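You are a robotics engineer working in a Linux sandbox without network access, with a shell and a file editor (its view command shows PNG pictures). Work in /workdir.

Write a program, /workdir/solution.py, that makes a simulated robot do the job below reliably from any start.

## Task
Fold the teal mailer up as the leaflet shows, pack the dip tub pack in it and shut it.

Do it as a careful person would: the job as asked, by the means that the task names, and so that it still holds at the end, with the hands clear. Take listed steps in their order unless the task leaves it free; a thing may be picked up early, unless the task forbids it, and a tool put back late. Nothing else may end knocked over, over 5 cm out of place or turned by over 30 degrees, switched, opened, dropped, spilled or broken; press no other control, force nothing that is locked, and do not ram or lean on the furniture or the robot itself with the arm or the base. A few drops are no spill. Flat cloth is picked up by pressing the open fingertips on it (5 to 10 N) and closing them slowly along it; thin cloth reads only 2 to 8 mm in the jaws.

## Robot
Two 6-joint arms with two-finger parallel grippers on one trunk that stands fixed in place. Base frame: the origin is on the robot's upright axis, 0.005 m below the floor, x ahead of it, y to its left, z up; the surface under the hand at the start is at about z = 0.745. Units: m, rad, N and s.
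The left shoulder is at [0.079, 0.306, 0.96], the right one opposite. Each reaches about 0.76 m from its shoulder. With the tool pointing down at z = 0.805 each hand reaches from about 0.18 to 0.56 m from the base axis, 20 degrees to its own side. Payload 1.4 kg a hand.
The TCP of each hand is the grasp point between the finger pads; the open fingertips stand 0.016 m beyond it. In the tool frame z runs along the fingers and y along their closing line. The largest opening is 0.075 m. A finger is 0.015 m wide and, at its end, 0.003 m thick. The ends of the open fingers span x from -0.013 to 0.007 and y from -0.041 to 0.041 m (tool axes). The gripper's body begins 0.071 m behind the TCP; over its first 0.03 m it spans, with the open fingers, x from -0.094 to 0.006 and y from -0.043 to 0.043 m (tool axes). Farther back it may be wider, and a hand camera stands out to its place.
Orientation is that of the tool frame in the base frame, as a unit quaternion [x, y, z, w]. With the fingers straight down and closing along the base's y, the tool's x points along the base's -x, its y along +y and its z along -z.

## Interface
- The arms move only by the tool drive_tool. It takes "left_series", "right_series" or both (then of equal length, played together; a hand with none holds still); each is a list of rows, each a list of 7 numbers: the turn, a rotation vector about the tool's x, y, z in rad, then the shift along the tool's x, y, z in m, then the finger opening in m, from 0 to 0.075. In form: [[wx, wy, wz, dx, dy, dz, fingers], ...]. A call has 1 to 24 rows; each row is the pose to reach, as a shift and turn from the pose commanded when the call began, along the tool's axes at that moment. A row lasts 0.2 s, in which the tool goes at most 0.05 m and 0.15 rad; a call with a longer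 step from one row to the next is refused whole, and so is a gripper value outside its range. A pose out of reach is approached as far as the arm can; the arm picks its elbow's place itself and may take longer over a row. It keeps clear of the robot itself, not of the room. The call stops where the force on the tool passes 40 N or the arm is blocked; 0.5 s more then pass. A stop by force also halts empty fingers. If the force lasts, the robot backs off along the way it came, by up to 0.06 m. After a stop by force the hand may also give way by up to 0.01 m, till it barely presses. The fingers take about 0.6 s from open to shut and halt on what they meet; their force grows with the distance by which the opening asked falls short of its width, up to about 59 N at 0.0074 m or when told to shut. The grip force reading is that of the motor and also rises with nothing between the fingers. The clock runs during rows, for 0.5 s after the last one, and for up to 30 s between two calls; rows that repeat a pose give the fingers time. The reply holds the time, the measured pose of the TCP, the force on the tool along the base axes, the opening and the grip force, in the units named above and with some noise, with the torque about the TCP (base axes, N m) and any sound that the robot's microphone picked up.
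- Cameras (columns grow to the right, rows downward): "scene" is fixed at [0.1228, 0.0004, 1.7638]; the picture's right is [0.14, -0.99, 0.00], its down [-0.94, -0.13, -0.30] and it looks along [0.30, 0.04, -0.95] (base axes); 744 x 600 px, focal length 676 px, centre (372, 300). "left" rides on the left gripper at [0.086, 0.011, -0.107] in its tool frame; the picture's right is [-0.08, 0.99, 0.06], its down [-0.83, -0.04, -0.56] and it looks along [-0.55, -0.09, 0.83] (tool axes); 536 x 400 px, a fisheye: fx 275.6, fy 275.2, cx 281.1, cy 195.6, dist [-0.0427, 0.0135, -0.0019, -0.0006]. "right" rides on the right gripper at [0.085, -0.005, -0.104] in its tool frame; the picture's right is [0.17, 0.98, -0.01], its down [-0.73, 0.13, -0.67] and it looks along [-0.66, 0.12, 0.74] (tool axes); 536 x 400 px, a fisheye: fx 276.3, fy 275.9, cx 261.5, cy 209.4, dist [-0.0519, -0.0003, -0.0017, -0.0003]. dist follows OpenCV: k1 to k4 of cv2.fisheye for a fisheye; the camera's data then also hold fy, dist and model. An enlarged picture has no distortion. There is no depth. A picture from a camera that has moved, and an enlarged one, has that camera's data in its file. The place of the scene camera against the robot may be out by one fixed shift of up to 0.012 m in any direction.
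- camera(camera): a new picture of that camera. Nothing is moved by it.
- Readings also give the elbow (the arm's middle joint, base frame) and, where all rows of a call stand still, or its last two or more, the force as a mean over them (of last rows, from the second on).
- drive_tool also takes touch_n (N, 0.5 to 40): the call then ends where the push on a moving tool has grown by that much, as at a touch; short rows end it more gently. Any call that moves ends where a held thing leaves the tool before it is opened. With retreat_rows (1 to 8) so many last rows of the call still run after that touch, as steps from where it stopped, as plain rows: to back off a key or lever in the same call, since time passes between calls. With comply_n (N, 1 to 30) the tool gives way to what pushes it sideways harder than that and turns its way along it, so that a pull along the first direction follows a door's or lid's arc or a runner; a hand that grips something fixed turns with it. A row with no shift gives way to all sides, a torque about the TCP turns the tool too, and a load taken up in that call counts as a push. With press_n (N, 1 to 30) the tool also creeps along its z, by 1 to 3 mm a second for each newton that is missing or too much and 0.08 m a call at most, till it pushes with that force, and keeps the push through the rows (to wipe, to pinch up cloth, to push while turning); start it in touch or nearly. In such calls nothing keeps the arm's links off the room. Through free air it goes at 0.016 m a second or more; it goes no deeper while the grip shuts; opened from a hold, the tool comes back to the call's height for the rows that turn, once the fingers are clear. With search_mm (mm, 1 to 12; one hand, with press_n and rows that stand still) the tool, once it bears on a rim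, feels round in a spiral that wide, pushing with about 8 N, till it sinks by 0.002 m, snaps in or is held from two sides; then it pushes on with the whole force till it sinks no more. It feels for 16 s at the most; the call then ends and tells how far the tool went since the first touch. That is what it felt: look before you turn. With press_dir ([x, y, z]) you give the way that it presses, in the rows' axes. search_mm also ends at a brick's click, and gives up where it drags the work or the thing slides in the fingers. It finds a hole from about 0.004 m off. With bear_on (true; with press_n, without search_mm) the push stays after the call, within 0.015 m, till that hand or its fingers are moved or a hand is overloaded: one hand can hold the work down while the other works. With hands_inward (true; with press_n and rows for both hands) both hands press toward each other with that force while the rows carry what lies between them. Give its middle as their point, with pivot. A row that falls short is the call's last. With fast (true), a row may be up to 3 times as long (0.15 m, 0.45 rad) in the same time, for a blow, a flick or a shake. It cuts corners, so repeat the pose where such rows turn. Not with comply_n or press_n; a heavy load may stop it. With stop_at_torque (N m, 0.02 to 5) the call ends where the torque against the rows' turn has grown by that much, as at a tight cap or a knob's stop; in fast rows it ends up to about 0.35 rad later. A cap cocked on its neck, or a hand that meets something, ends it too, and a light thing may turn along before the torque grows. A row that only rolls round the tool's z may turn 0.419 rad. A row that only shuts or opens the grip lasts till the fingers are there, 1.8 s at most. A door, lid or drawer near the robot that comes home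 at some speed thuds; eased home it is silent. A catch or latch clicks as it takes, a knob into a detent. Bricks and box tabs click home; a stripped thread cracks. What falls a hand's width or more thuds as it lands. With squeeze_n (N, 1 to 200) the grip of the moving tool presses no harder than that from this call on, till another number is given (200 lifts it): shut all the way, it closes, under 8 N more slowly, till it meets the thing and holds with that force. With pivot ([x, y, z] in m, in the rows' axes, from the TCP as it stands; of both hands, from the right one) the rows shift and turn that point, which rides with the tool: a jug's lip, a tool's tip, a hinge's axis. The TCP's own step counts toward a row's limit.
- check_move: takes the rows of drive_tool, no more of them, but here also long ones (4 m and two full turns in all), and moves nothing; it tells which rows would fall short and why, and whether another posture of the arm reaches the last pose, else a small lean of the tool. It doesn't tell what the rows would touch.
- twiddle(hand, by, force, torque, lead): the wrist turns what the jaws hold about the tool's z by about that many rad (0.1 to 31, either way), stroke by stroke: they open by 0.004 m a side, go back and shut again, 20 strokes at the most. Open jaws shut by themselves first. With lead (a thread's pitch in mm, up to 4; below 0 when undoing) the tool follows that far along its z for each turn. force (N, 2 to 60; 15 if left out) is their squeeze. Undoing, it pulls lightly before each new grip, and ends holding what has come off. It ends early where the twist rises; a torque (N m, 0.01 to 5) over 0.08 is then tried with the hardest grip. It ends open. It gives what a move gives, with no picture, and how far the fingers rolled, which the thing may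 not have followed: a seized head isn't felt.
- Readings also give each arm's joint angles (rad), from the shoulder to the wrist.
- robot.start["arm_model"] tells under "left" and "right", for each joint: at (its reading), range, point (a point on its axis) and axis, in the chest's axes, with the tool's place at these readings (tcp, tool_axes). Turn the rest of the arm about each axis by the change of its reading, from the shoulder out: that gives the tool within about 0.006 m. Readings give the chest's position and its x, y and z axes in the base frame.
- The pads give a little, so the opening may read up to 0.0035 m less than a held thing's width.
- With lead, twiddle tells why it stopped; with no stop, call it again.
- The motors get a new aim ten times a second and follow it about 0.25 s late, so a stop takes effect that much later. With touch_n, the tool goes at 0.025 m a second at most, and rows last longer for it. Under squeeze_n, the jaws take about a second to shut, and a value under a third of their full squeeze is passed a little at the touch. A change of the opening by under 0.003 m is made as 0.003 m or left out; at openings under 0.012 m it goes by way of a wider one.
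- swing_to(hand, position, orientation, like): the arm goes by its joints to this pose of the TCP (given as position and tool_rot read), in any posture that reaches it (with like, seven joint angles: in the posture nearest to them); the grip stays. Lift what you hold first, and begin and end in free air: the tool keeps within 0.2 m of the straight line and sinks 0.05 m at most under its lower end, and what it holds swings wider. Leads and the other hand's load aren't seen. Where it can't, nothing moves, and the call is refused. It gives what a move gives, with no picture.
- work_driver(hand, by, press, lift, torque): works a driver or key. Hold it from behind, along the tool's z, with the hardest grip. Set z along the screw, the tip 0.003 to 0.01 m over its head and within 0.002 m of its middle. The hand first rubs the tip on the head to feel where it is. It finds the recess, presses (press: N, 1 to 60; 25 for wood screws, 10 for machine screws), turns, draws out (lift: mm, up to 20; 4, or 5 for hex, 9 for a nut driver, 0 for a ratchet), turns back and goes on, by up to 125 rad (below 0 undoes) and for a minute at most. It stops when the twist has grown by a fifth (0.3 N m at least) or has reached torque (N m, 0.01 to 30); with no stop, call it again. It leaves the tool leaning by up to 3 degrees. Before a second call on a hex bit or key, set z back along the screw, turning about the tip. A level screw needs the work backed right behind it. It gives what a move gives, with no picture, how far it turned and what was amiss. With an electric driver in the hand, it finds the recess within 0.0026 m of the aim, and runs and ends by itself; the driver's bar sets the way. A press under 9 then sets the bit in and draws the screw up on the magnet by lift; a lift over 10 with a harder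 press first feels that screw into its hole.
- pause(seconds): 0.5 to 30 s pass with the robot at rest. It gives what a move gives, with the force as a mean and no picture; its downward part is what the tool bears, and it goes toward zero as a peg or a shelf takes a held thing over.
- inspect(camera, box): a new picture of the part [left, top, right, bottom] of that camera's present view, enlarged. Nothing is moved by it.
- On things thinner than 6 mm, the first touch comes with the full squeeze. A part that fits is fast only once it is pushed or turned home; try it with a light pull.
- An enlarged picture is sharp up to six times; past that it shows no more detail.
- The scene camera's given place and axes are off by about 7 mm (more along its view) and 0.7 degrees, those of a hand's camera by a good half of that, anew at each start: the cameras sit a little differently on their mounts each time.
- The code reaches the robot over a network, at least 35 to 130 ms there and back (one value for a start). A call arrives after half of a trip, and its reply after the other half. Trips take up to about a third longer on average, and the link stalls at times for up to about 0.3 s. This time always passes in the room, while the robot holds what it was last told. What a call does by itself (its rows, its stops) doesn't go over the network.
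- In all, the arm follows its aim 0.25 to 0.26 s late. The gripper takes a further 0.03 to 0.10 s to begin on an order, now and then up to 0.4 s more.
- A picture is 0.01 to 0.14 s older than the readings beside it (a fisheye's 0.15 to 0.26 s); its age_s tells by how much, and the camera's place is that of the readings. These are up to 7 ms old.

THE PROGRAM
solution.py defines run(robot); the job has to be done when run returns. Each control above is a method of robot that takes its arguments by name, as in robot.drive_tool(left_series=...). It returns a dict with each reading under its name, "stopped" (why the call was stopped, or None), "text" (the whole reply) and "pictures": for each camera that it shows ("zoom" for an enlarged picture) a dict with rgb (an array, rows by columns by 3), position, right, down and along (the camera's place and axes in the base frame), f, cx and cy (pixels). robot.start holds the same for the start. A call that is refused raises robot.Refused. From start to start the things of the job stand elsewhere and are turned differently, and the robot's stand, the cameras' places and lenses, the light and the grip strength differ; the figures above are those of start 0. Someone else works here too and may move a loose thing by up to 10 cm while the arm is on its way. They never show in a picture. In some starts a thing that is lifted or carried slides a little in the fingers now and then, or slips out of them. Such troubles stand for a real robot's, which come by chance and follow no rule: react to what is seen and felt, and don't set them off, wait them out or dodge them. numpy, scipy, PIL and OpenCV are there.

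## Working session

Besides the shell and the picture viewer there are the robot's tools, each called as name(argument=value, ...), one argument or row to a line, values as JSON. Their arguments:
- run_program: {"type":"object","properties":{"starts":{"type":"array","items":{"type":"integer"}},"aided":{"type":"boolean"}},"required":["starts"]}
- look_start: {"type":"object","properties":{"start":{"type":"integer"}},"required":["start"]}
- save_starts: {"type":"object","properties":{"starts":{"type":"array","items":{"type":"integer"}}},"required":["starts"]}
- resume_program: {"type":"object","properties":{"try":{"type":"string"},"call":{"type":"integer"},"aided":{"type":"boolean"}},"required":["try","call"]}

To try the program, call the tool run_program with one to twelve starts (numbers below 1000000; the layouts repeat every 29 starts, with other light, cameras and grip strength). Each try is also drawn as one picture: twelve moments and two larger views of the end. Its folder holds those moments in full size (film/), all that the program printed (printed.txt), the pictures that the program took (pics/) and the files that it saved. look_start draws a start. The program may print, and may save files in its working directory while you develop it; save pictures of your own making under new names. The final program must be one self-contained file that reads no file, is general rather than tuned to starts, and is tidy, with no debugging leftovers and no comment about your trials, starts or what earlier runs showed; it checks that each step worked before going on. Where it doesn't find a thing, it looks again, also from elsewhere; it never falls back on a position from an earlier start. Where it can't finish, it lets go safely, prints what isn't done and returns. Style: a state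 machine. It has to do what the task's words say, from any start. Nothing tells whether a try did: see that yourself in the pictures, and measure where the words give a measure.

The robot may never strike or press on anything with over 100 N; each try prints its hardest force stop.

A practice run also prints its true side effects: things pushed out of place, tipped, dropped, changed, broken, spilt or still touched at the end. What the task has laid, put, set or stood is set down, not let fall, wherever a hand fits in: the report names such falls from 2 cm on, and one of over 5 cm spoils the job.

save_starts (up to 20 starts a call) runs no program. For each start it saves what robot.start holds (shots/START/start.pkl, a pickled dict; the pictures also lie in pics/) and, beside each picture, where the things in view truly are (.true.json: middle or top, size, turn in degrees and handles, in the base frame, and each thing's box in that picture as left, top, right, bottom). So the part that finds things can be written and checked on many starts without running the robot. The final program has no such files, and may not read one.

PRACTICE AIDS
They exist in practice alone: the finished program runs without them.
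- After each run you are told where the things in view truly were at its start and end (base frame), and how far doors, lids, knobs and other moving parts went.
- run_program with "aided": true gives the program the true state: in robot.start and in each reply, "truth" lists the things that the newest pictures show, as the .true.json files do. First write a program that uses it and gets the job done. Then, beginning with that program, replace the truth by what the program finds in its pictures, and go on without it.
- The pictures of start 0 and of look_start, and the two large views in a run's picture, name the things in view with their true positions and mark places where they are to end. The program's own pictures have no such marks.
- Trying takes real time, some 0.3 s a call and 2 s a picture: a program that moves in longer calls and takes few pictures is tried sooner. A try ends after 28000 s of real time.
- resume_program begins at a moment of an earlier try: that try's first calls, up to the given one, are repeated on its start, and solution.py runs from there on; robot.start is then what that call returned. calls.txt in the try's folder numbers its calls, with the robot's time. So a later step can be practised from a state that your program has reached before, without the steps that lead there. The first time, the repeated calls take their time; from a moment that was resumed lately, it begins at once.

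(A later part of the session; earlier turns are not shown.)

run_program(
  starts=[100,101,102,103,104,105,106,107,108,109,110,111],
  aided=false,
)

```text
start 100: the program ran to its end; ended at 1074 s after 800 calls; force stops 0; side effects: none; picture: runs/103_start100/film.png
truly, at the start (base frame, m): teal mailer middle [0.278, 0.224, 0.74], turned -87.0 degrees; dip tub pack middle [0.384, -0.18, 0.758], turned -25.0 degrees; teal mailer inside top [0.282, 0.224, 0.741], turned -87.0 degrees; teal mailer right inner wall middle [0.287, 0.034, 0.74], turned to 0.0 degrees (shut 90.0, open 0.0); teal mailer left back ear middle [0.357, 0.349, 0.74], turned to 0.0 degrees (shut 90.0, open 0.0); teal mailer right wall top middle [0.286, 0.065, 0.74], turned to 0.0 degrees (shut 90.0, open 0.0); teal mailer back wall middle [0.365, 0.228, 0.74], turned to -0.0 degrees (shut 90.0, open 0.0); teal mailer left outer wall middle [0.272, 0.351, 0.74], turned to -0.0 degrees (shut 90.0, open 0.0); teal mailer right outer wall middle [0.284, 0.096, 0.74], turned to -0.0 degrees (shut 90.0, open 0.0); teal mailer left wall top middle [0.27, 0.382, 0.74], turned to 0.0 degrees (shut 90.0, open 0.0); teal mailer left lid wing middle [0.445, 0.341, 0.74], turned to 0.0 degrees (shut 90.0, open 0.0); teal mailer right front ear middle [0.199, 0.098, 0.74], turned to -0.0 degrees (shut 90.0, open 0.0); teal mailer lid middle [0.45, 0.232, 0.74], turned to -0.0 degrees (shut 90.0, open 0.0); teal mailer left inner wall middle [0.268, 0.413, 0.74], turned to 0.0 degrees (shut 90.0, open 0.0); teal mailer right back ear middle [0.369, 0.106, 0.74], turned to 0.0 degrees (shut 90.0, open 0.0); teal mailer left front ear middle [0.187, 0.341, 0.74], turned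 to -0.0 degrees (shut 90.0, open 0.0)
truly, at the end (base frame, m): teal mailer middle [0.39, -0.004, 0.74], turned -90.0 degrees; teal mailer inside top [0.395, -0.004, 0.741], turned -90.0 degrees
truly, parts that move: teal mailer right inner wall turns from 90 (shut) to 0 (open) degrees: 0 at the start, 0 to 108.2 on the way, 86.2 at the end; teal mailer left back ear turns from 90 (shut) to 0 (open) degrees: 0 at the start, -0.2 to 162 on the way, 89.5 at the end; teal mailer right wall top turns from 90 (shut) to 0 (open) degrees: 0 at the start, -0.1 to 99.4 on the way, 93.1 at the end; teal mailer back wall turns from 90 (shut) to 0 (open) degrees: -0 at the start, -0 to 135.8 on the way, 91.4 at the end; teal mailer left outer wall turns from 90 (shut) to 0 (open) degrees: -0 at the start, -0.4 to 90.7 on the way, 89.5 at the end; teal mailer right outer wall turns from 90 (shut) to 0 (open) degrees: -0 at the start, -0.2 to 90.5 on the way, 89.5 at the end; teal mailer left wall top turns from 90 (shut) to 0 (open) degrees: 0 at the start, 0 to 98.8 on the way, 90.1 at the end; teal mailer left lid wing turns from 90 (shut) to 0 (open) degrees: 0 at the start, 0 to 159.2 on the way, 94.6 at the end
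The mailer is folded, packed and shut.

start 101: the program ran to its end; ended at 982 s after 774 calls; force stops 0; side effects: none; picture: runs/103_start101/film.png
truly, at the start (base frame, m): teal mailer middle [0.411, 0.212, 0.744], turned -101.0 degrees; dip tub pack middle [0.48, -0.09, 0.763], turned 27.0 degrees; teal mailer inside top [0.415, 0.211, 0.746], turned -101.0 degrees; teal mailer left front ear middle [0.353, 0.348, 0.744], turned to -0.0 degrees (shut 90.0, open 0.0); teal mailer left outer wall middle [0.436, 0.342, 0.744], turned to -0.0 degrees (shut 90.0, open 0.0); teal mailer left wall top middle [0.443, 0.375, 0.744], turned to 0.0 degrees (shut 90.0, open 0.0); teal mailer front wall middle [0.329, 0.228, 0.744], turned to 0.0 degrees (shut 90.0, open 0.0); teal mailer left inner wall middle [0.449, 0.408, 0.744], turned to 0.0 degrees (shut 90.0, open 0.0); teal mailer left back ear middle [0.516, 0.316, 0.744], turned to 0.0 degrees (shut 90.0, open 0.0); teal mailer back wall middle [0.494, 0.196, 0.744], turned to -0.0 degrees (shut 90.0, open 0.0); teal mailer right front ear middle [0.306, 0.108, 0.744], turned to -0.0 degrees (shut 90.0, open 0.0); teal mailer left lid wing middle [0.597, 0.291, 0.744], turned to 0.0 degrees (shut 90.0, open 0.0); teal mailer right outer wall middle [0.386, 0.082, 0.744], turned to -0.0 degrees (shut 90.0, open 0.0); teal mailer lid middle [0.575, 0.18, 0.744], turned to -0.0 degrees (shut 90.0, open 0.0); teal mailer right back ear middle [0.469, 0.076, 0.744], turned to 0.0 degrees (shut 90.0, open 0.0); teal mailer right wall top middle [0.379, 0.049, 0.744], turned to 0.0 degrees (shut 90.0, open 0.0)
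truly, at the end (base frame, m): teal mailer middle [0.394, -0.01, 0.744], turned -91.0 degrees; teal mailer inside top [0.398, -0.01, 0.746], turned -91.0 degrees
truly, parts that move: teal mailer left front ear turns from 90 (shut) to 0 (open) degrees: -0 at the start, -0 to 164.9 on the way, 89.5 at the end; teal mailer left outer wall turns from 90 (shut) to 0 (open) degrees: -0 at the start, -0.8 to 90.5 on the way, 89.5 at the end; teal mailer left wall top turns from 90 (shut) to 0 (open) degrees: 0 at the start, 0 to 99.2 on the way, 89.1 at the end; teal mailer front wall turns from 90 (shut) to 0 (open) degrees: 0 at the start, -5.7 to 108.7 on the way, 89.1 at the end; teal mailer left inner wall turns from 90 (shut) to 0 (open) degrees: 0 at the start, 0 to 106.9 on the way, 90.2 at the end; teal mailer left back ear turns from 90 (shut) to 0 (open) degrees: 0 at the start, -0.1 to 160.5 on the way, 89.5 at the end; teal mailer back wall turns from 90 (shut) to 0 (open) degrees: -0 at the start, -0 to 134.8 on the way, 91.3 at the end; teal mailer right front ear turns from 90 (shut) to 0 (open) degrees: -0 at the start, -0 to 164.3 on the way, 89.5 at the end
The mailer is folded, packed and shut.

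start 102: the program ran to its end; ended at 993 s after 792 calls; force stops 0; side effects: none; picture: runs/103_start102/film.png
truly, at the start (base frame, m): teal mailer middle [0.414, 0.236, 0.743], turned -84.0 degrees; dip tub pack middle [0.466, -0.148, 0.761], turned -6.0 degrees; teal mailer inside top [0.418, 0.236, 0.744], turned -84.0 degrees; teal mailer front wall middle [0.333, 0.228, 0.743], turned to 0.0 degrees (shut 90.0, open 0.0); teal mailer left front ear middle [0.321, 0.351, 0.743], turned to -0.0 degrees (shut 90.0, open 0.0); teal mailer right front ear middle [0.346, 0.105, 0.743], turned to -0.0 degrees (shut 90.0, open 0.0); teal mailer left outer wall middle [0.401, 0.365, 0.743], turned to -0.0 degrees (shut 90.0, open 0.0); teal mailer right outer wall middle [0.427, 0.106, 0.743], turned to -0.0 degrees (shut 90.0, open 0.0); teal mailer left wall top middle [0.397, 0.395, 0.743], turned to 0.0 degrees (shut 90.0, open 0.0); teal mailer back wall middle [0.495, 0.244, 0.743], turned to -0.0 degrees (shut 90.0, open 0.0); teal mailer right wall top middle [0.43, 0.076, 0.743], turned to 0.0 degrees (shut 90.0, open 0.0); teal mailer left inner wall middle [0.395, 0.425, 0.743], turned to 0.0 degrees (shut 90.0, open 0.0); teal mailer left back ear middle [0.481, 0.367, 0.743], turned to 0.0 degrees (shut 90.0, open 0.0); teal mailer right back ear middle [0.506, 0.121, 0.743], turned to 0.0 degrees (shut 90.0, open 0.0); teal mailer right inner wall middle [0.433, 0.046, 0.743], turned to 0.0 degrees (shut 90.0, open 0.0); teal mailer lid middle [0.574, 0.252, 0.743], turned to -0.0 degrees (shut 90.0, open 0.0)
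truly, at the end (base frame, m): teal mailer middle [0.389, -0.006, 0.743], turned -91.0 degrees; teal mailer inside top [0.393, -0.006, 0.744], turned -91.0 degrees
truly, parts that move: teal mailer front wall turns from 90 (shut) to 0 (open) degrees: 0 at the start, -1.6 to 108.8 on the way, 89.1 at the end; teal mailer left front ear turns from 90 (shut) to 0 (open) degrees: -0 at the start, -0 to 166 on the way, 89.5 at the end; teal mailer right front ear turns from 90 (shut) to 0 (open) degrees: -0 at the start, -0 to 165 on the way, 89.5 at the end; teal mailer left outer wall turns from 90 (shut) to 0 (open) degrees: -0 at the start, -0.1 to 90.7 on the way, 89.5 at the end; teal mailer right outer wall turns from 90 (shut) to 0 (open) degrees: -0 at the start, -0.1 to 90.5 on the way, 89.5 at the end; teal mailer left wall top turns from 90 (shut) to 0 (open) degrees: 0 at the start, 0 to 98.4 on the way, 88.7 at the end; teal mailer back wall turns from 90 (shut) to 0 (open) degrees: -0 at the start, -0 to 131.8 on the way, 91.4 at the end; teal mailer right wall top turns from 90 (shut) to 0 (open) degrees: 0 at the start, -0.1 to 98.9 on the way, 90.5 at the end
The mailer is folded, packed and shut.

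start 103: the program ran to its end; ended at 1019 s after 793 calls; force stops 0; side effects: none; picture: runs/103_start103/film.png
truly, at the start (base frame, m): teal mailer middle [0.349, 0.105, 0.732], turned -85.0 degrees; dip tub pack middle [0.306, -0.215, 0.751], turned -145.0 degrees; teal mailer inside top [0.354, 0.106, 0.734], turned -85.0 degrees; teal mailer right inner wall middle [0.367, -0.083, 0.732], turned to 0.0 degrees (shut 90.0, open 0.0); teal mailer right wall top middle [0.364, -0.052, 0.732], turned to 0.0 degrees (shut 90.0, open 0.0); teal mailer right front ear middle [0.274, -0.022, 0.732], turned to -0.0 degrees (shut 90.0, open 0.0); teal mailer right outer wall middle [0.361, -0.02, 0.732], turned to -0.0 degrees (shut 90.0, open 0.0); teal mailer left outer wall middle [0.337, 0.231, 0.732], turned to -0.0 degrees (shut 90.0, open 0.0); teal mailer left wall top middle [0.334, 0.263, 0.732], turned to 0.0 degrees (shut 90.0, open 0.0); teal mailer left inner wall middle [0.331, 0.294, 0.732], turned to 0.0 degrees (shut 90.0, open 0.0); teal mailer left back ear middle [0.424, 0.233, 0.732], turned to 0.0 degrees (shut 90.0, open 0.0); teal mailer left front ear middle [0.251, 0.216, 0.732], turned to -0.0 degrees (shut 90.0, open 0.0); teal mailer right back ear middle [0.446, -0.006, 0.732], turned to 0.0 degrees (shut 90.0, open 0.0); teal mailer front wall middle [0.262, 0.097, 0.732], turned to 0.0 degrees (shut 90.0, open 0.0); teal mailer back wall middle [0.437, 0.114, 0.732], turned to -0.0 degrees (shut 90.0, open 0.0); teal mailer left lid wing middle [0.513, 0.229, 0.732], turned to 0.0 degrees (shut 90.0, open 0.0)
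truly, at the end (base frame, m): teal mailer middle [0.391, -0.005, 0.732], turned -90.0 degrees
truly, parts that move: teal mailer right inner wall turns from 90 (shut) to 0 (open) degrees: 0 at the start, 0 to 110.8 on the way, 88.7 at the end; teal mailer right wall top turns from 90 (shut) to 0 (open) degrees: 0 at the start, 0 to 99.2 on the way, 90.5 at the end; teal mailer right front ear turns from 90 (shut) to 0 (open) degrees: -0 at the start, -0 to 165.4 on the way, 89.5 at the end; teal mailer right outer wall turns from 90 (shut) to 0 (open) degrees: -0 at the start, -0.5 to 90.5 on the way, 89.5 at the end; teal mailer left outer wall turns from 90 (shut) to 0 (open) degrees: -0 at the start, -0.6 to 90.6 on the way, 89.5 at the end; teal mailer left wall top turns from 90 (shut) to 0 (open) degrees: 0 at the start, 0 to 98.8 on the way, 89.1 at the end; teal mailer left inner wall turns from 90 (shut) to 0 (open) degrees: 0 at the start, 0 to 110.2 on the way, 90.2 at the end; teal mailer left back ear turns from 90 (shut) to 0 (open) degrees: 0 at the start, -0.1 to 163.9 on the way, 89.5 at the end
The mailer is folded, packed and shut.

start 104: the program ran to its end; ended at 942 s after 771 calls; force stops 0; side effects: none; picture: runs/103_start104/film.png
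truly, at the start (base frame, m): teal mailer middle [0.347, 0.068, 0.742], turned -120.0 degrees; dip tub pack middle [0.461, -0.249, 0.761], turned 102.0 degrees; teal mailer inside top [0.35, 0.066, 0.744], turned -120.0 degrees; teal mailer left front ear middle [0.339, 0.216, 0.742], turned to -0.0 degrees (shut 90.0, open 0.0); teal mailer left outer wall middle [0.414, 0.183, 0.742], turned to -0.0 degrees (shut 90.0, open 0.0); teal mailer left wall top middle [0.431, 0.212, 0.742], turned to 0.0 degrees (shut 90.0, open 0.0); teal mailer right back ear middle [0.354, -0.081, 0.742], turned to 0.0 degrees (shut 90.0, open 0.0); teal mailer front wall middle [0.276, 0.109, 0.742], turned to -0.0 degrees (shut 90.0, open 0.0); teal mailer right lid wing middle [0.431, -0.114, 0.742], turned to 0.0 degrees (shut 90.0, open 0.0); teal mailer left inner wall middle [0.447, 0.24, 0.742], turned to 0.0 degrees (shut 90.0, open 0.0); teal mailer right inner wall middle [0.246, -0.105, 0.742], turned to 0.0 degrees (shut 90.0, open 0.0); teal mailer left back ear middle [0.479, 0.134, 0.742], turned to 0.0 degrees (shut 90.0, open 0.0); teal mailer right wall top middle [0.263, -0.077, 0.742], turned to 0.0 degrees (shut 90.0, open 0.0); teal mailer right outer wall middle [0.279, -0.048, 0.742], turned to 0.0 degrees (shut 90.0, open 0.0); teal mailer back wall middle [0.418, 0.026, 0.742], turned to -0.0 degrees (shut 90.0, open 0.0); teal mailer left lid wing middle [0.546, 0.084, 0.742], turned to 0.0 degrees (shut 90.0, open 0.0)
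truly, at the end (base frame, m): teal mailer middle [0.389, -0.005, 0.742], turned -90.0 degrees; teal mailer inside top [0.392, -0.005, 0.744], turned -90.0 degrees
truly, parts that move: teal mailer left front ear turns from 90 (shut) to 0 (open) degrees: -0 at the start, -0 to 165 on the way, 89.5 at the end; teal mailer left outer wall turns from 90 (shut) to 0 (open) degrees: -0 at the start, -0.3 to 90.5 on the way, 89.5 at the end; teal mailer left wall top turns from 90 (shut) to 0 (open) degrees: 0 at the start, 0 to 99.1 on the way, 91.6 at the end; teal mailer right back ear turns from 90 (shut) to 0 (open) degrees: 0 at the start, -0.2 to 156.1 on the way, 89.5 at the end; teal mailer front wall turns from 90 (shut) to 0 (open) degrees: -0 at the start, -3.1 to 109 on the way, 89.1 at the end; teal mailer right lid wing turns from 90 (shut) to 0 (open) degrees: 0 at the start, 0 to 156.2 on the way, 93 at the end; teal mailer left inner wall turns from 90 (shut) to 0 (open) degrees: 0 at the start, 0 to 110.8 on the way, 87.7 at the end; teal mailer right inner wall turns from 90 (shut) to 0 (open) degrees: 0 at the start, 0 to 112.1 on the way, 90.1 at the end
The mailer is folded, packed and shut.

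start 105: the program ran to its end; ended at 964 s after 794 calls; force stops 0; side effects: none; picture: runs/103_start105/film.png
truly, at the start (base frame, m): teal mailer middle [0.307, 0.122, 0.744], turned -98.0 degrees; dip tub pack middle [0.388, -0.218, 0.762], turned -179.0 degrees; teal mailer inside top [0.311, 0.121, 0.745], turned -98.0 degrees; teal mailer front wall middle [0.224, 0.133, 0.744], turned to 0.0 degrees (shut 90.0, open 0.0); teal mailer left outer wall middle [0.324, 0.246, 0.744], turned to -0.0 degrees (shut 90.0, open 0.0); teal mailer back wall middle [0.391, 0.11, 0.744], turned to -0.0 degrees (shut 90.0, open 0.0); teal mailer left front ear middle [0.241, 0.251, 0.744], turned to -0.0 degrees (shut 90.0, open 0.0); teal mailer left wall top middle [0.328, 0.277, 0.744], turned to 0.0 degrees (shut 90.0, open 0.0); teal mailer left back ear middle [0.405, 0.229, 0.744], turned to 0.0 degrees (shut 90.0, open 0.0); teal mailer right outer wall middle [0.29, -0.003, 0.744], turned to -0.0 degrees (shut 90.0, open 0.0); teal mailer left inner wall middle [0.332, 0.307, 0.744], turned to 0.0 degrees (shut 90.0, open 0.0); teal mailer right front ear middle [0.209, 0.015, 0.744], turned to -0.0 degrees (shut 90.0, open 0.0); teal mailer right back ear middle [0.373, -0.007, 0.744], turned to 0.0 degrees (shut 90.0, open 0.0); teal mailer right wall top middle [0.286, -0.033, 0.744], turned to 0.0 degrees (shut 90.0, open 0.0); teal mailer lid middle [0.472, 0.099, 0.744], turned to -0.0 degrees (shut 90.0, open 0.0); teal mailer left lid wing middle [0.487, 0.205, 0.744], turned to 0.0 degrees (shut 90.0, open 0.0)
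truly, at the end (base frame, m): teal mailer middle [0.389, -0.009, 0.744], turned -90.0 degrees; teal mailer inside top [0.393, -0.009, 0.745], turned -90.0 degrees
truly, parts that move: teal mailer front wall turns from 90 (shut) to 0 (open) degrees: 0 at the start, -1.3 to 110.1 on the way, 89.1 at the end; teal mailer left outer wall turns from 90 (shut) to 0 (open) degrees: -0 at the start, -0 to 90.5 on the way, 89.5 at the end; teal mailer back wall turns from 90 (shut) to 0 (open) degrees: -0 at the start, -0 to 135.4 on the way, 91.4 at the end; teal mailer left front ear turns from 90 (shut) to 0 (open) degrees: -0 at the start, -0 to 165.4 on the way, 89.5 at the end; teal mailer left wall top turns from 90 (shut) to 0 (open) degrees: 0 at the start, 0 to 99.6 on the way, 87.8 at the end; teal mailer left back ear turns from 90 (shut) to 0 (open) degrees: 0 at the start, -0.2 to 160.2 on the way, 89.5 at the end; teal mailer right outer wall turns from 90 (shut) to 0 (open) degrees: -0 at the start, -0 to 90.5 on the way, 89.5 at the end; teal mailer left inner wall turns from 90 (shut) to 0 (open) degrees: 0 at the start, 0 to 112 on the way, 91.5 at the end
park_pack: the pack has been moved
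The mailer is folded, packed and shut.

start 106: the program ran to its end; ended at 1004 s after 796 calls; force stops 0; side effects: none; picture: runs/103_start106/film.png
truly, at the start (base frame, m): teal mailer middle [0.268, 0.188, 0.748], turned -94.0 degrees; dip tub pack middle [0.369, -0.08, 0.767], turned 14.0 degrees; teal mailer inside top [0.272, 0.187, 0.749], turned -94.0 degrees; teal mailer left back ear middle [0.357, 0.306, 0.748], turned to 0.0 degrees (shut 90.0, open 0.0); teal mailer left outer wall middle [0.277, 0.319, 0.748], turned to -0.0 degrees (shut 90.0, open 0.0); teal mailer left wall top middle [0.279, 0.35, 0.748], turned to 0.0 degrees (shut 90.0, open 0.0); teal mailer left inner wall middle [0.281, 0.381, 0.748], turned to 0.0 degrees (shut 90.0, open 0.0); teal mailer left lid wing middle [0.438, 0.289, 0.748], turned to 0.0 degrees (shut 90.0, open 0.0); teal mailer back wall middle [0.35, 0.182, 0.748], turned to -0.0 degrees (shut 90.0, open 0.0); teal mailer left front ear middle [0.196, 0.316, 0.748], turned to -0.0 degrees (shut 90.0, open 0.0); teal mailer lid middle [0.43, 0.177, 0.748], turned to -0.0 degrees (shut 90.0, open 0.0); teal mailer front wall middle [0.187, 0.193, 0.748], turned to -0.0 degrees (shut 90.0, open 0.0); teal mailer tuck flap middle [0.506, 0.172, 0.748], turned to -0.0 degrees (shut 90.0, open 0.0); teal mailer right back ear middle [0.34, 0.059, 0.748], turned to 0.0 degrees (shut 90.0, open 0.0); teal mailer right lid wing middle [0.423, 0.065, 0.748], turned to 0.0 degrees (shut 90.0, open 0.0); teal mailer right outer wall middle [0.259, 0.056, 0.748], turned to -0.0 degrees (shut 90.0, open 0.0)
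truly, at the end (base frame, m): teal mailer middle [0.394, -0.003, 0.748], turned -92.0 degrees; teal mailer inside top [0.398, -0.004, 0.749], turned -92.0 degrees
truly, parts that move: teal mailer left back ear turns from 90 (shut) to 0 (open) degrees: 0 at the start, -0.1 to 163.5 on the way, 89.5 at the end; teal mailer left outer wall turns from 90 (shut) to 0 (open) degrees: -0 at the start, -0 to 90.6 on the way, 89.5 at the end; teal mailer left wall top turns from 90 (shut) to 0 (open) degrees: 0 at the start, 0 to 99.1 on the way, 89.5 at the end; teal mailer left inner wall turns from 90 (shut) to 0 (open) degrees: 0 at the start, 0 to 112.3 on the way, 89.8 at the end; teal mailer left lid wing turns from 90 (shut) to 0 (open) degrees: 0 at the start, 0 to 155.9 on the way, 92.7 at the end; teal mailer back wall turns from 90 (shut) to 0 (open) degrees: -0 at the start, -0 to 134.9 on the way, 91.4 at the end; teal mailer left front ear turns from 90 (shut) to 0 (open) degrees: -0 at the start, -0 to 166.2 on the way, 89.5 at the end; teal mailer lid turns from 90 (shut) to 0 (open) degrees: -0 at the start, -9.3 to 91.2 on the way, 91.2 at the end
The mailer is folded, packed and shut.

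start 107: the program ran to its end; ended at 999 s after 780 calls; force stops 0; side effects: none; picture: runs/103_start107/film.png
truly, at the start (base frame, m): teal mailer middle [0.47, 0.197, 0.739], turned -97.0 degrees; dip tub pack middle [0.666, -0.025, 0.758], turned 73.0 degrees; teal mailer inside top [0.474, 0.197, 0.741], turned -97.0 degrees; teal mailer front wall middle [0.386, 0.207, 0.739], turned to 0.0 degrees (shut 90.0, open 0.0); teal mailer left front ear middle [0.401, 0.323, 0.739], turned to -0.0 degrees (shut 90.0, open 0.0); teal mailer left outer wall middle [0.485, 0.321, 0.739], turned to -0.0 degrees (shut 90.0, open 0.0); teal mailer right front ear middle [0.374, 0.092, 0.739], turned to -0.0 degrees (shut 90.0, open 0.0); teal mailer left wall top middle [0.488, 0.353, 0.739], turned to 0.0 degrees (shut 90.0, open 0.0); teal mailer left inner wall middle [0.492, 0.384, 0.739], turned to 0.0 degrees (shut 90.0, open 0.0); teal mailer right outer wall middle [0.456, 0.074, 0.739], turned to -0.0 degrees (shut 90.0, open 0.0); teal mailer back wall middle [0.555, 0.187, 0.739], turned to -0.0 degrees (shut 90.0, open 0.0); teal mailer left back ear middle [0.567, 0.303, 0.739], turned to 0.0 degrees (shut 90.0, open 0.0); teal mailer right wall top middle [0.452, 0.042, 0.739], turned to 0.0 degrees (shut 90.0, open 0.0); teal mailer right inner wall middle [0.448, 0.01, 0.739], turned to 0.0 degrees (shut 90.0, open 0.0); teal mailer right back ear middle [0.54, 0.072, 0.739], turned to 0.0 degrees (shut 90.0, open 0.0); teal mailer lid middle [0.637, 0.178, 0.739], turned to -0.0 degrees (shut 90.0, open 0.0)
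truly, at the end (base frame, m): teal mailer middle [0.408, -0.005, 0.739], turned -92.0 degrees; teal mailer inside top [0.413, -0.005, 0.741], turned -92.0 degrees
truly, parts that move: teal mailer front wall turns from 90 (shut) to 0 (open) degrees: 0 at the start, -4.2 to 109 on the way, 89.1 at the end; teal mailer left front ear turns from 90 (shut) to 0 (open) degrees: -0 at the start, -0 to 166.3 on the way, 89.5 at the end; teal mailer left outer wall turns from 90 (shut) to 0 (open) degrees: -0 at the start, -0.1 to 90.6 on the way, 89.5 at the end; teal mailer right front ear turns from 90 (shut) to 0 (open) degrees: -0 at the start, -0 to 164.8 on the way, 89.5 at the end; teal mailer left wall top turns from 90 (shut) to 0 (open) degrees: 0 at the start, 0 to 98.6 on the way, 89.3 at the end; teal mailer left inner wall turns from 90 (shut) to 0 (open) degrees: 0 at the start, 0 to 110.9 on the way, 90 at the end; teal mailer right outer wall turns from 90 (shut) to 0 (open) degrees: -0 at the start, -0 to 90.5 on the way, 89.5 at the end; teal mailer back wall turns from 90 (shut) to 0 (open) degrees: -0 at the start, -0 to 134.2 on the way, 91.3 at the end
The mailer is folded, packed and shut.

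start 108: the program ran to its end; ended at 1008 s after 803 calls; force stops 0; side effects: none; picture: runs/103_start108/film.png
truly, at the start (base frame, m): teal mailer middle [0.449, 0.167, 0.739], turned -114.0 degrees; dip tub pack middle [0.448, -0.139, 0.757], turned -4.0 degrees; teal mailer inside top [0.453, 0.165, 0.74], turned -114.0 degrees; teal mailer front wall middle [0.366, 0.203, 0.739], turned to 0.0 degrees (shut 90.0, open 0.0); teal mailer left front ear middle [0.415, 0.31, 0.739], turned to -0.0 degrees (shut 90.0, open 0.0); teal mailer right front ear middle [0.32, 0.095, 0.739], turned to -0.0 degrees (shut 90.0, open 0.0); teal mailer left outer wall middle [0.499, 0.282, 0.739], turned to -0.0 degrees (shut 90.0, open 0.0); teal mailer right outer wall middle [0.398, 0.052, 0.739], turned to -0.0 degrees (shut 90.0, open 0.0); teal mailer left wall top middle [0.513, 0.313, 0.739], turned to 0.0 degrees (shut 90.0, open 0.0); teal mailer right wall top middle [0.385, 0.02, 0.739], turned to 0.0 degrees (shut 90.0, open 0.0); teal mailer back wall middle [0.532, 0.131, 0.739], turned to -0.0 degrees (shut 90.0, open 0.0); teal mailer left inner wall middle [0.526, 0.344, 0.739], turned to 0.0 degrees (shut 90.0, open 0.0); teal mailer right inner wall middle [0.371, -0.01, 0.739], turned to 0.0 degrees (shut 90.0, open 0.0); teal mailer left back ear middle [0.577, 0.239, 0.739], turned to 0.0 degrees (shut 90.0, open 0.0); teal mailer right back ear middle [0.483, 0.023, 0.739], turned to 0.0 degrees (shut 90.0, open 0.0); teal mailer lid middle [0.613, 0.095, 0.739], turned to -0.0 degrees (shut 90.0, open 0.0)
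truly, at the end (base frame, m): teal mailer middle [0.419, 0.005, 0.739], turned -86.0 degrees
truly, parts that move: teal mailer front wall turns from 90 (shut) to 0 (open) degrees: 0 at the start, -3.7 to 109.3 on the way, 89.3 at the end; teal mailer left front ear turns from 90 (shut) to 0 (open) degrees: -0 at the start, -0 to 166.4 on the way, 89.5 at the end; teal mailer right front ear turns from 90 (shut) to 0 (open) degrees: -0 at the start, -0 to 164.3 on the way, 89.5 at the end; teal mailer left outer wall turns from 90 (shut) to 0 (open) degrees: -0 at the start, -0.7 to 90.6 on the way, 89.6 at the end; teal mailer right outer wall turns from 90 (shut) to 0 (open) degrees: -0 at the start, -0.2 to 90.4 on the way, 89.5 at the end; teal mailer left wall top turns from 90 (shut) to 0 (open) degrees: 0 at the start, 0 to 99.2 on the way, 90.3 at the end; teal mailer right wall top turns from 90 (shut) to 0 (open) degrees: 0 at the start, 0 to 99.7 on the way, 89.5 at the end; teal mailer back wall turns from 90 (shut) to 0 (open) degrees: -0 at the start, -0 to 135.4 on the way, 91.1 at the end
The mailer is folded, packed and shut.

start 109: the program ran to its end; ended at 1117 s after 872 calls; force stops 0; side effects: none; picture: runs/103_start109/film.png
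truly, at the start (base frame, m): teal mailer middle [0.342, 0.318, 0.74], turned -140.0 degrees; dip tub pack middle [0.33, 0.029, 0.759], turned -80.0 degrees; teal mailer inside top [0.345, 0.315, 0.742], turned -140.0 degrees; teal mailer front wall middle [0.289, 0.381, 0.74], turned to 0.0 degrees (shut 90.0, open 0.0); teal mailer right outer wall middle [0.249, 0.239, 0.74], turned to -0.0 degrees (shut 90.0, open 0.0); teal mailer right front ear middle [0.202, 0.306, 0.74], turned to -0.0 degrees (shut 90.0, open 0.0); teal mailer back wall middle [0.396, 0.254, 0.74], turned to -0.0 degrees (shut 90.0, open 0.0); teal mailer right wall top middle [0.225, 0.22, 0.74], turned to 0.0 degrees (shut 90.0, open 0.0); teal mailer right lid wing middle [0.37, 0.125, 0.74], turned to 0.0 degrees (shut 90.0, open 0.0); teal mailer right back ear middle [0.307, 0.181, 0.74], turned to 0.0 degrees (shut 90.0, open 0.0); teal mailer right inner wall middle [0.202, 0.2, 0.74], turned to 0.0 degrees (shut 90.0, open 0.0); teal mailer left outer wall middle [0.435, 0.396, 0.74], turned to -0.0 degrees (shut 90.0, open 0.0); teal mailer left front ear middle [0.377, 0.454, 0.74], turned to -0.0 degrees (shut 90.0, open 0.0); teal mailer left back ear middle [0.483, 0.329, 0.74], turned to 0.0 degrees (shut 90.0, open 0.0); teal mailer left wall top middle [0.459, 0.416, 0.74], turned to 0.0 degrees (shut 90.0, open 0.0); teal mailer lid middle [0.448, 0.192, 0.74], turned to -0.0 degrees (shut 90.0, open 0.0)
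truly, at the end (base frame, m): teal mailer middle [0.376, -0.002, 0.74], turned -88.0 degrees; teal mailer inside top [0.38, -0.002, 0.742], turned -88.0 degrees
truly, parts that move: teal mailer front wall turns from 90 (shut) to 0 (open) degrees: 0 at the start, 0 to 110 on the way, 89.1 at the end; teal mailer right outer wall turns from 90 (shut) to 0 (open) degrees: -0 at the start, -0.1 to 90.5 on the way, 89.5 at the end; teal mailer right front ear turns from 90 (shut) to 0 (open) degrees: -0 at the start, -0 to 165 on the way, 89.5 at the end; teal mailer back wall turns from 90 (shut) to 0 (open) degrees: -0 at the start, -0 to 135.6 on the way, 91.4 at the end; teal mailer right wall top turns from 90 (shut) to 0 (open) degrees: 0 at the start, 0 to 99.5 on the way, 88.8 at the end; teal mailer right lid wing turns from 90 (shut) to 0 (open) degrees: 0 at the start, 0 to 160.4 on the way, 95.4 at the end; teal mailer right back ear turns from 90 (shut) to 0 (open) degrees: 0 at the start, -0.4 to 157.8 on the way, 89.5 at the end; teal mailer right inner wall turns from 90 (shut) to 0 (open) degrees: 0 at the start, 0 to 111.4 on the way, 90.5 at the end
fold_back: the right hand has no strip
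put_pack_in: the pack has been moved
The mailer is folded, packed and shut.

start 110: the program ran to its end; ended at 944 s after 747 calls; force stops 0; side effects: none; picture: runs/103_start110/film.png
truly, at the start (base frame, m): teal mailer middle [0.355, 0.074, 0.739], turned -90.0 degrees; dip tub pack middle [0.336, -0.248, 0.757], turned 127.0 degrees; teal mailer inside top [0.358, 0.074, 0.74], turned -90.0 degrees; teal mailer front wall middle [0.277, 0.074, 0.739], turned to -0.0 degrees (shut 90.0, open 0.0); teal mailer right inner wall middle [0.355, -0.112, 0.739], turned to 0.0 degrees (shut 90.0, open 0.0); teal mailer right wall top middle [0.355, -0.08, 0.739], turned to 0.0 degrees (shut 90.0, open 0.0); teal mailer right outer wall middle [0.355, -0.048, 0.739], turned to -0.0 degrees (shut 90.0, open 0.0); teal mailer right front ear middle [0.278, -0.038, 0.739], turned to -0.0 degrees (shut 90.0, open 0.0); teal mailer left front ear middle [0.278, 0.185, 0.739], turned to -0.0 degrees (shut 90.0, open 0.0); teal mailer right back ear middle [0.431, -0.038, 0.739], turned to 0.0 degrees (shut 90.0, open 0.0); teal mailer left outer wall middle [0.354, 0.196, 0.739], turned to -0.0 degrees (shut 90.0, open 0.0); teal mailer back wall middle [0.433, 0.074, 0.739], turned to -0.0 degrees (shut 90.0, open 0.0); teal mailer left wall top middle [0.354, 0.228, 0.739], turned to 0.0 degrees (shut 90.0, open 0.0); teal mailer left back ear middle [0.431, 0.185, 0.739], turned to 0.0 degrees (shut 90.0, open 0.0); teal mailer right lid wing middle [0.51, -0.029, 0.739], turned to 0.0 degrees (shut 90.0, open 0.0); teal mailer left inner wall middle [0.354, 0.259, 0.739], turned to 0.0 degrees (shut 90.0, open 0.0)
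truly, at the end (base frame, m): teal mailer middle [0.384, 0.004, 0.739], turned -90.0 degrees; teal mailer inside top [0.387, 0.004, 0.74], turned -90.0 degrees
truly, parts that move: teal mailer front wall turns from 90 (shut) to 0 (open) degrees: -0 at the start, -3.4 to 109 on the way, 89.1 at the end; teal mailer right inner wall turns from 90 (shut) to 0 (open) degrees: 0 at the start, 0 to 112.2 on the way, 90.3 at the end; teal mailer right wall top turns from 90 (shut) to 0 (open) degrees: 0 at the start, 0 to 99.6 on the way, 89 at the end; teal mailer right outer wall turns from 90 (shut) to 0 (open) degrees: -0 at the start, -0 to 90.5 on the way, 89.5 at the end; teal mailer right front ear turns from 90 (shut) to 0 (open) degrees: -0 at the start, -0 to 165.5 on the way, 89.4 at the end; teal mailer left front ear turns from 90 (shut) to 0 (open) degrees: -0 at the start, -0 to 165.2 on the way, 89.4 at the end; teal mailer right back ear turns from 90 (shut) to 0 (open) degrees: 0 at the start, -0.1 to 155.7 on the way, 89.4 at the end; teal mailer left outer wall turns from 90 (shut) to 0 (open) degrees: -0 at the start, -0.1 to 90.6 on the way, 89.5 at the end
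The mailer is folded, packed and shut.

start 111: the program ran to its end; ended at 1007 s after 778 calls; force stops 0; side effects: none; picture: runs/103_start111/film.png
truly, at the start (base frame, m): teal mailer middle [0.44, 0.063, 0.739], turned -103.0 degrees; dip tub pack middle [0.388, -0.281, 0.758], turned 33.0 degrees; teal mailer inside top [0.445, 0.062, 0.74], turned -103.0 degrees; teal mailer front wall middle [0.356, 0.082, 0.739], turned to 0.0 degrees (shut 90.0, open 0.0); teal mailer right inner wall middle [0.397, -0.129, 0.739], turned to 0.0 degrees (shut 90.0, open 0.0); teal mailer right front ear middle [0.329, -0.04, 0.739], turned to -0.0 degrees (shut 90.0, open 0.0); teal mailer right wall top middle [0.404, -0.098, 0.739], turned to 0.0 degrees (shut 90.0, open 0.0); teal mailer left front ear middle [0.385, 0.204, 0.739], turned to -0.0 degrees (shut 90.0, open 0.0); teal mailer right outer wall middle [0.411, -0.066, 0.739], turned to -0.0 degrees (shut 90.0, open 0.0); teal mailer left outer wall middle [0.47, 0.193, 0.739], turned to -0.0 degrees (shut 90.0, open 0.0); teal mailer left wall top middle [0.477, 0.224, 0.739], turned to 0.0 degrees (shut 90.0, open 0.0); teal mailer right back ear middle [0.496, -0.078, 0.739], turned to 0.0 degrees (shut 90.0, open 0.0); teal mailer left inner wall middle [0.484, 0.255, 0.739], turned to 0.0 degrees (shut 90.0, open 0.0); teal mailer back wall middle [0.525, 0.044, 0.739], turned to -0.0 degrees (shut 90.0, open 0.0); teal mailer left back ear middle [0.551, 0.167, 0.739], turned to 0.0 degrees (shut 90.0, open 0.0); teal mailer right lid wing middle [0.584, -0.085, 0.739], turned to 0.0 degrees (shut 90.0, open 0.0)
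truly, at the end (base frame, m): teal mailer middle [0.403, -0.002, 0.739], turned -90.0 degrees; teal mailer inside top [0.407, -0.002, 0.74], turned -90.0 degrees
truly, parts that move: teal mailer front wall turns from 90 (shut) to 0 (open) degrees: 0 at the start, -4.1 to 108.5 on the way, 89.1 at the end; teal mailer right inner wall turns from 90 (shut) to 0 (open) degrees: 0 at the start, 0 to 110.6 on the way, 90.5 at the end; teal mailer right front ear turns from 90 (shut) to 0 (open) degrees: -0 at the start, -0 to 165.4 on the way, 89.5 at the end; teal mailer right wall top turns from 90 (shut) to 0 (open) degrees: 0 at the start, 0 to 99.6 on the way, 88.8 at the end; teal mailer left front ear turns from 90 (shut) to 0 (open) degrees: -0 at the start, -0 to 162.6 on the way, 89.5 at the end; teal mailer right outer wall turns from 90 (shut) to 0 (open) degrees: -0 at the start, -0 to 90.5 on the way, 89.5 at the end; teal mailer left outer wall turns from 90 (shut) to 0 (open) degrees: -0 at the start, -0.2 to 90.6 on the way, 89.5 at the end; teal mailer left wall top turns from 90 (shut) to 0 (open) degrees: 0 at the start, 0 to 99.1 on the way, 88.8 at the end
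The mailer is folded, packed and shut.
```

```bash
cd /workdir; ls runs/103_start100 runs/103_start100/film; ls runs/103_start100/pics | wc -l; ls runs/103_start100/pics | tail -8; python3 - <<'E'
import cv2, numpy as np
T=[]
for s in range(100,112):
    im=cv2.imread(f'/workdir/runs/103_start{s}/film.png')[600:1000,70:570].copy()
    cv2.putText(im,str(s),(5,25),0,.8,(0,255,255),2); T.append(cv2.resize(im,None,fx=.8,fy=.8,interpolation=cv2.INTER_AREA))
cv2.imwrite('/workdir/view/ends103.png',np.vstack([np.hstack(T[i:i+4]) for i in (0,4,8)]))
E
```

```text
runs/103_start100:
calls.txt
film
film.png
pics
printed.txt
solution.py

runs/103_start100/film:
00_0s.png
01_38s.png
02_89s.png
03_126s.png
04_166s.png
05_234s.png
06_376s.png
07_538s.png
08_665s.png
09_744s.png
10_926s.png
11_1074s.png
332
821_right.json
821_right.png
848_zoom.json
848_zoom.png
849_left.json
849_left.png
850_right.json
850_right.png
```

View /workdir/view/ends103.png

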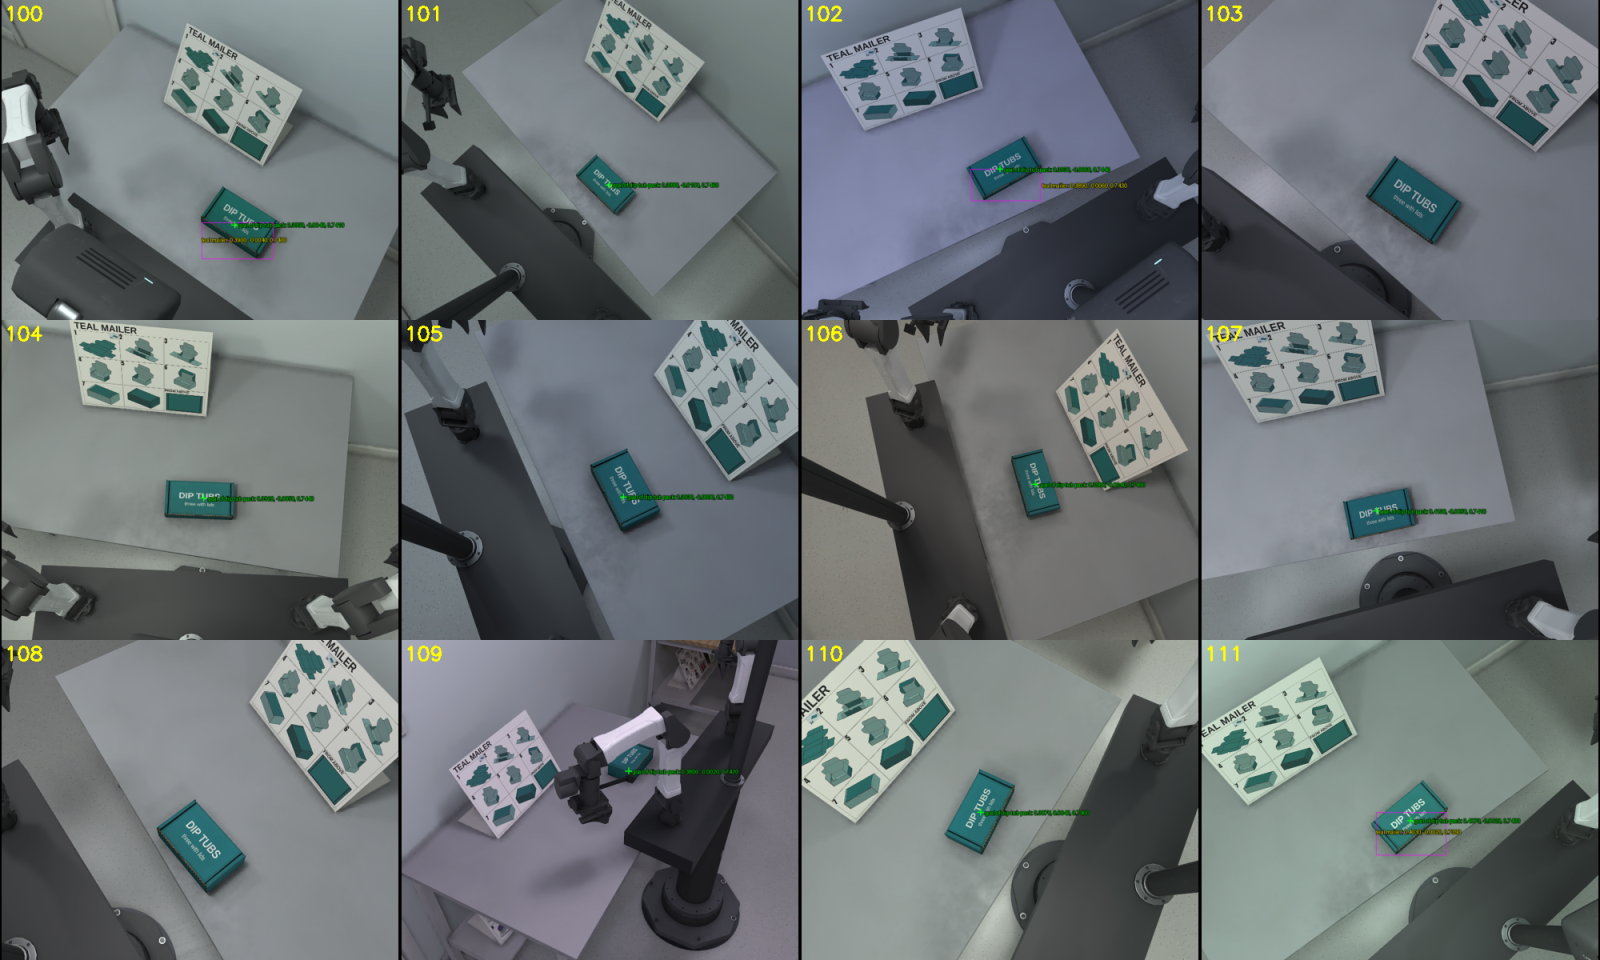

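```bash
cd /workdir && cat > t/endpics.py <<'E'
import cv2, numpy as np, glob, sys
run, starts = sys.argv[1], list(map(int, sys.argv[2:]))
def tile(f, s):
    im=cv2.imread(f); k=min(266/im.shape[1],240/im.shape[0]); im=cv2.resize(im,None,fx=k,fy=k,interpolation=cv2.INTER_AREA)
    t=np.zeros((240,266,3),np.uint8); t[:im.shape[0],:im.shape[1]]=np.uint8(255*(im/255.)**.7); cv2.putText(t,str(s),(3,18),0,.6,(0,255,255),2); return t
T=[]
for s in starts:
    z=sorted(glob.glob(f'/workdir/runs/{run}_start{s}/pics/*_zoom.png'),key=lambda f:int(f.split('/')[-1].split('_')[0]))
    T+=[tile(z[-4],s),tile(z[-1],s)]
T+=[T[0]*0]*(-len(T)%6)
cv2.imwrite(f'/workdir/view/close{run}.png',np.vstack([np.hstack(T[i:i+6]) for i in range(0,len(T),6)]))
E
python3 t/endpics.py 103 $(seq 100 111); cmp solution.py runs/103_start100/solution.py && echo same
```

```text
same
```

View /workdir/view/close103.png

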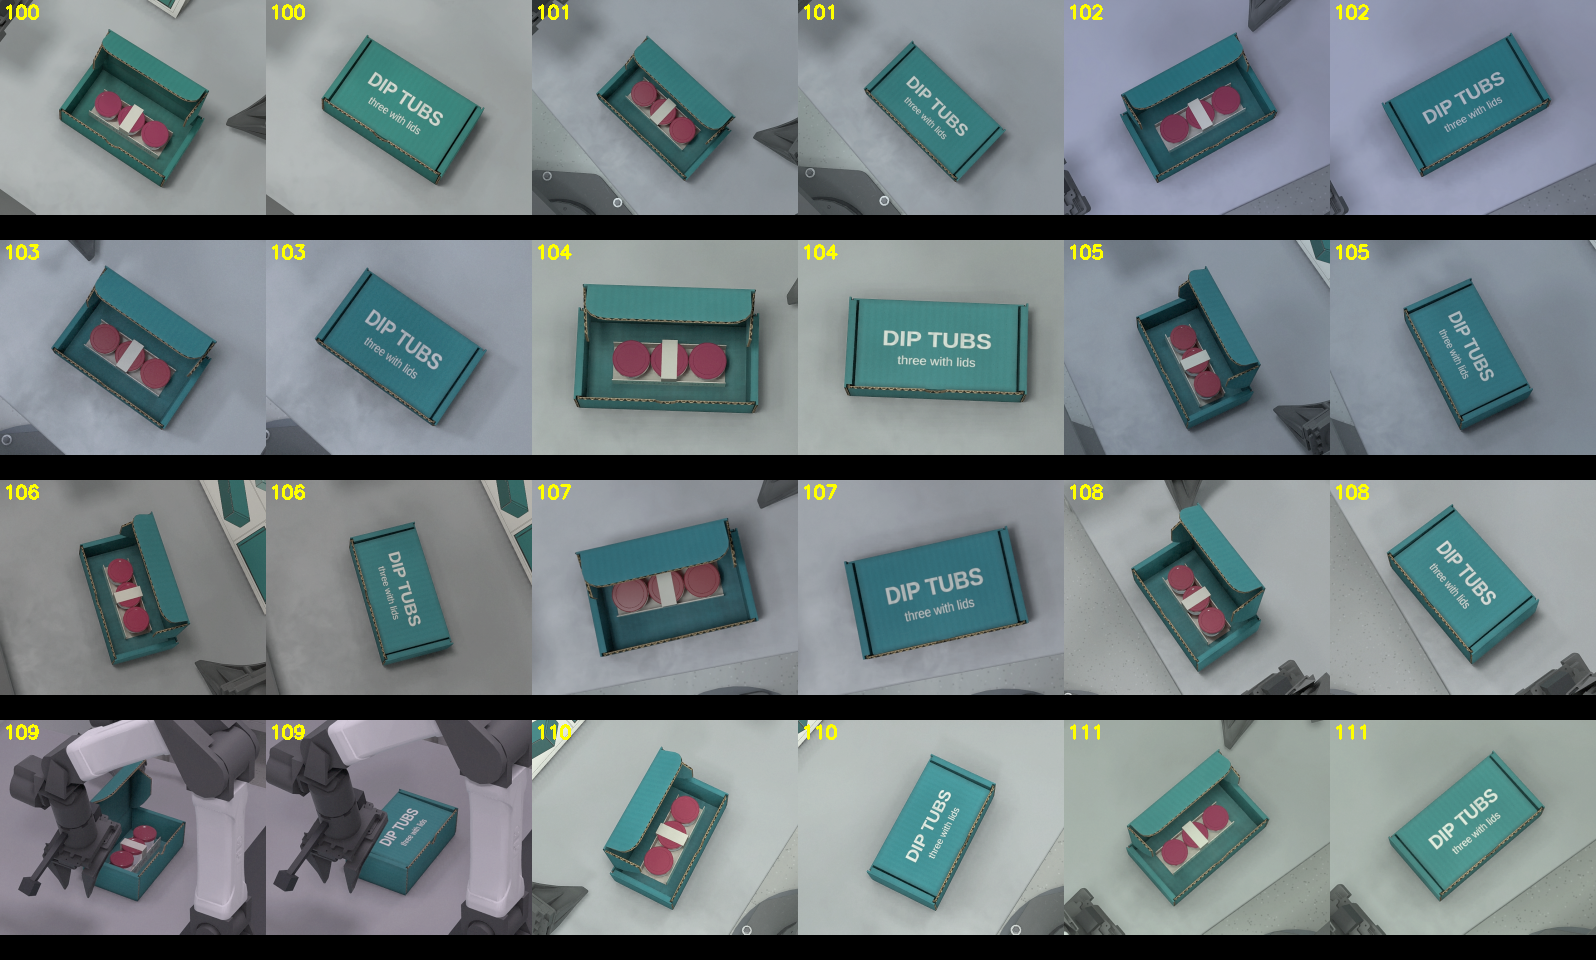

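```bash
cd /workdir; cmp solution.py final_b.py && echo same
```

```text
same
```

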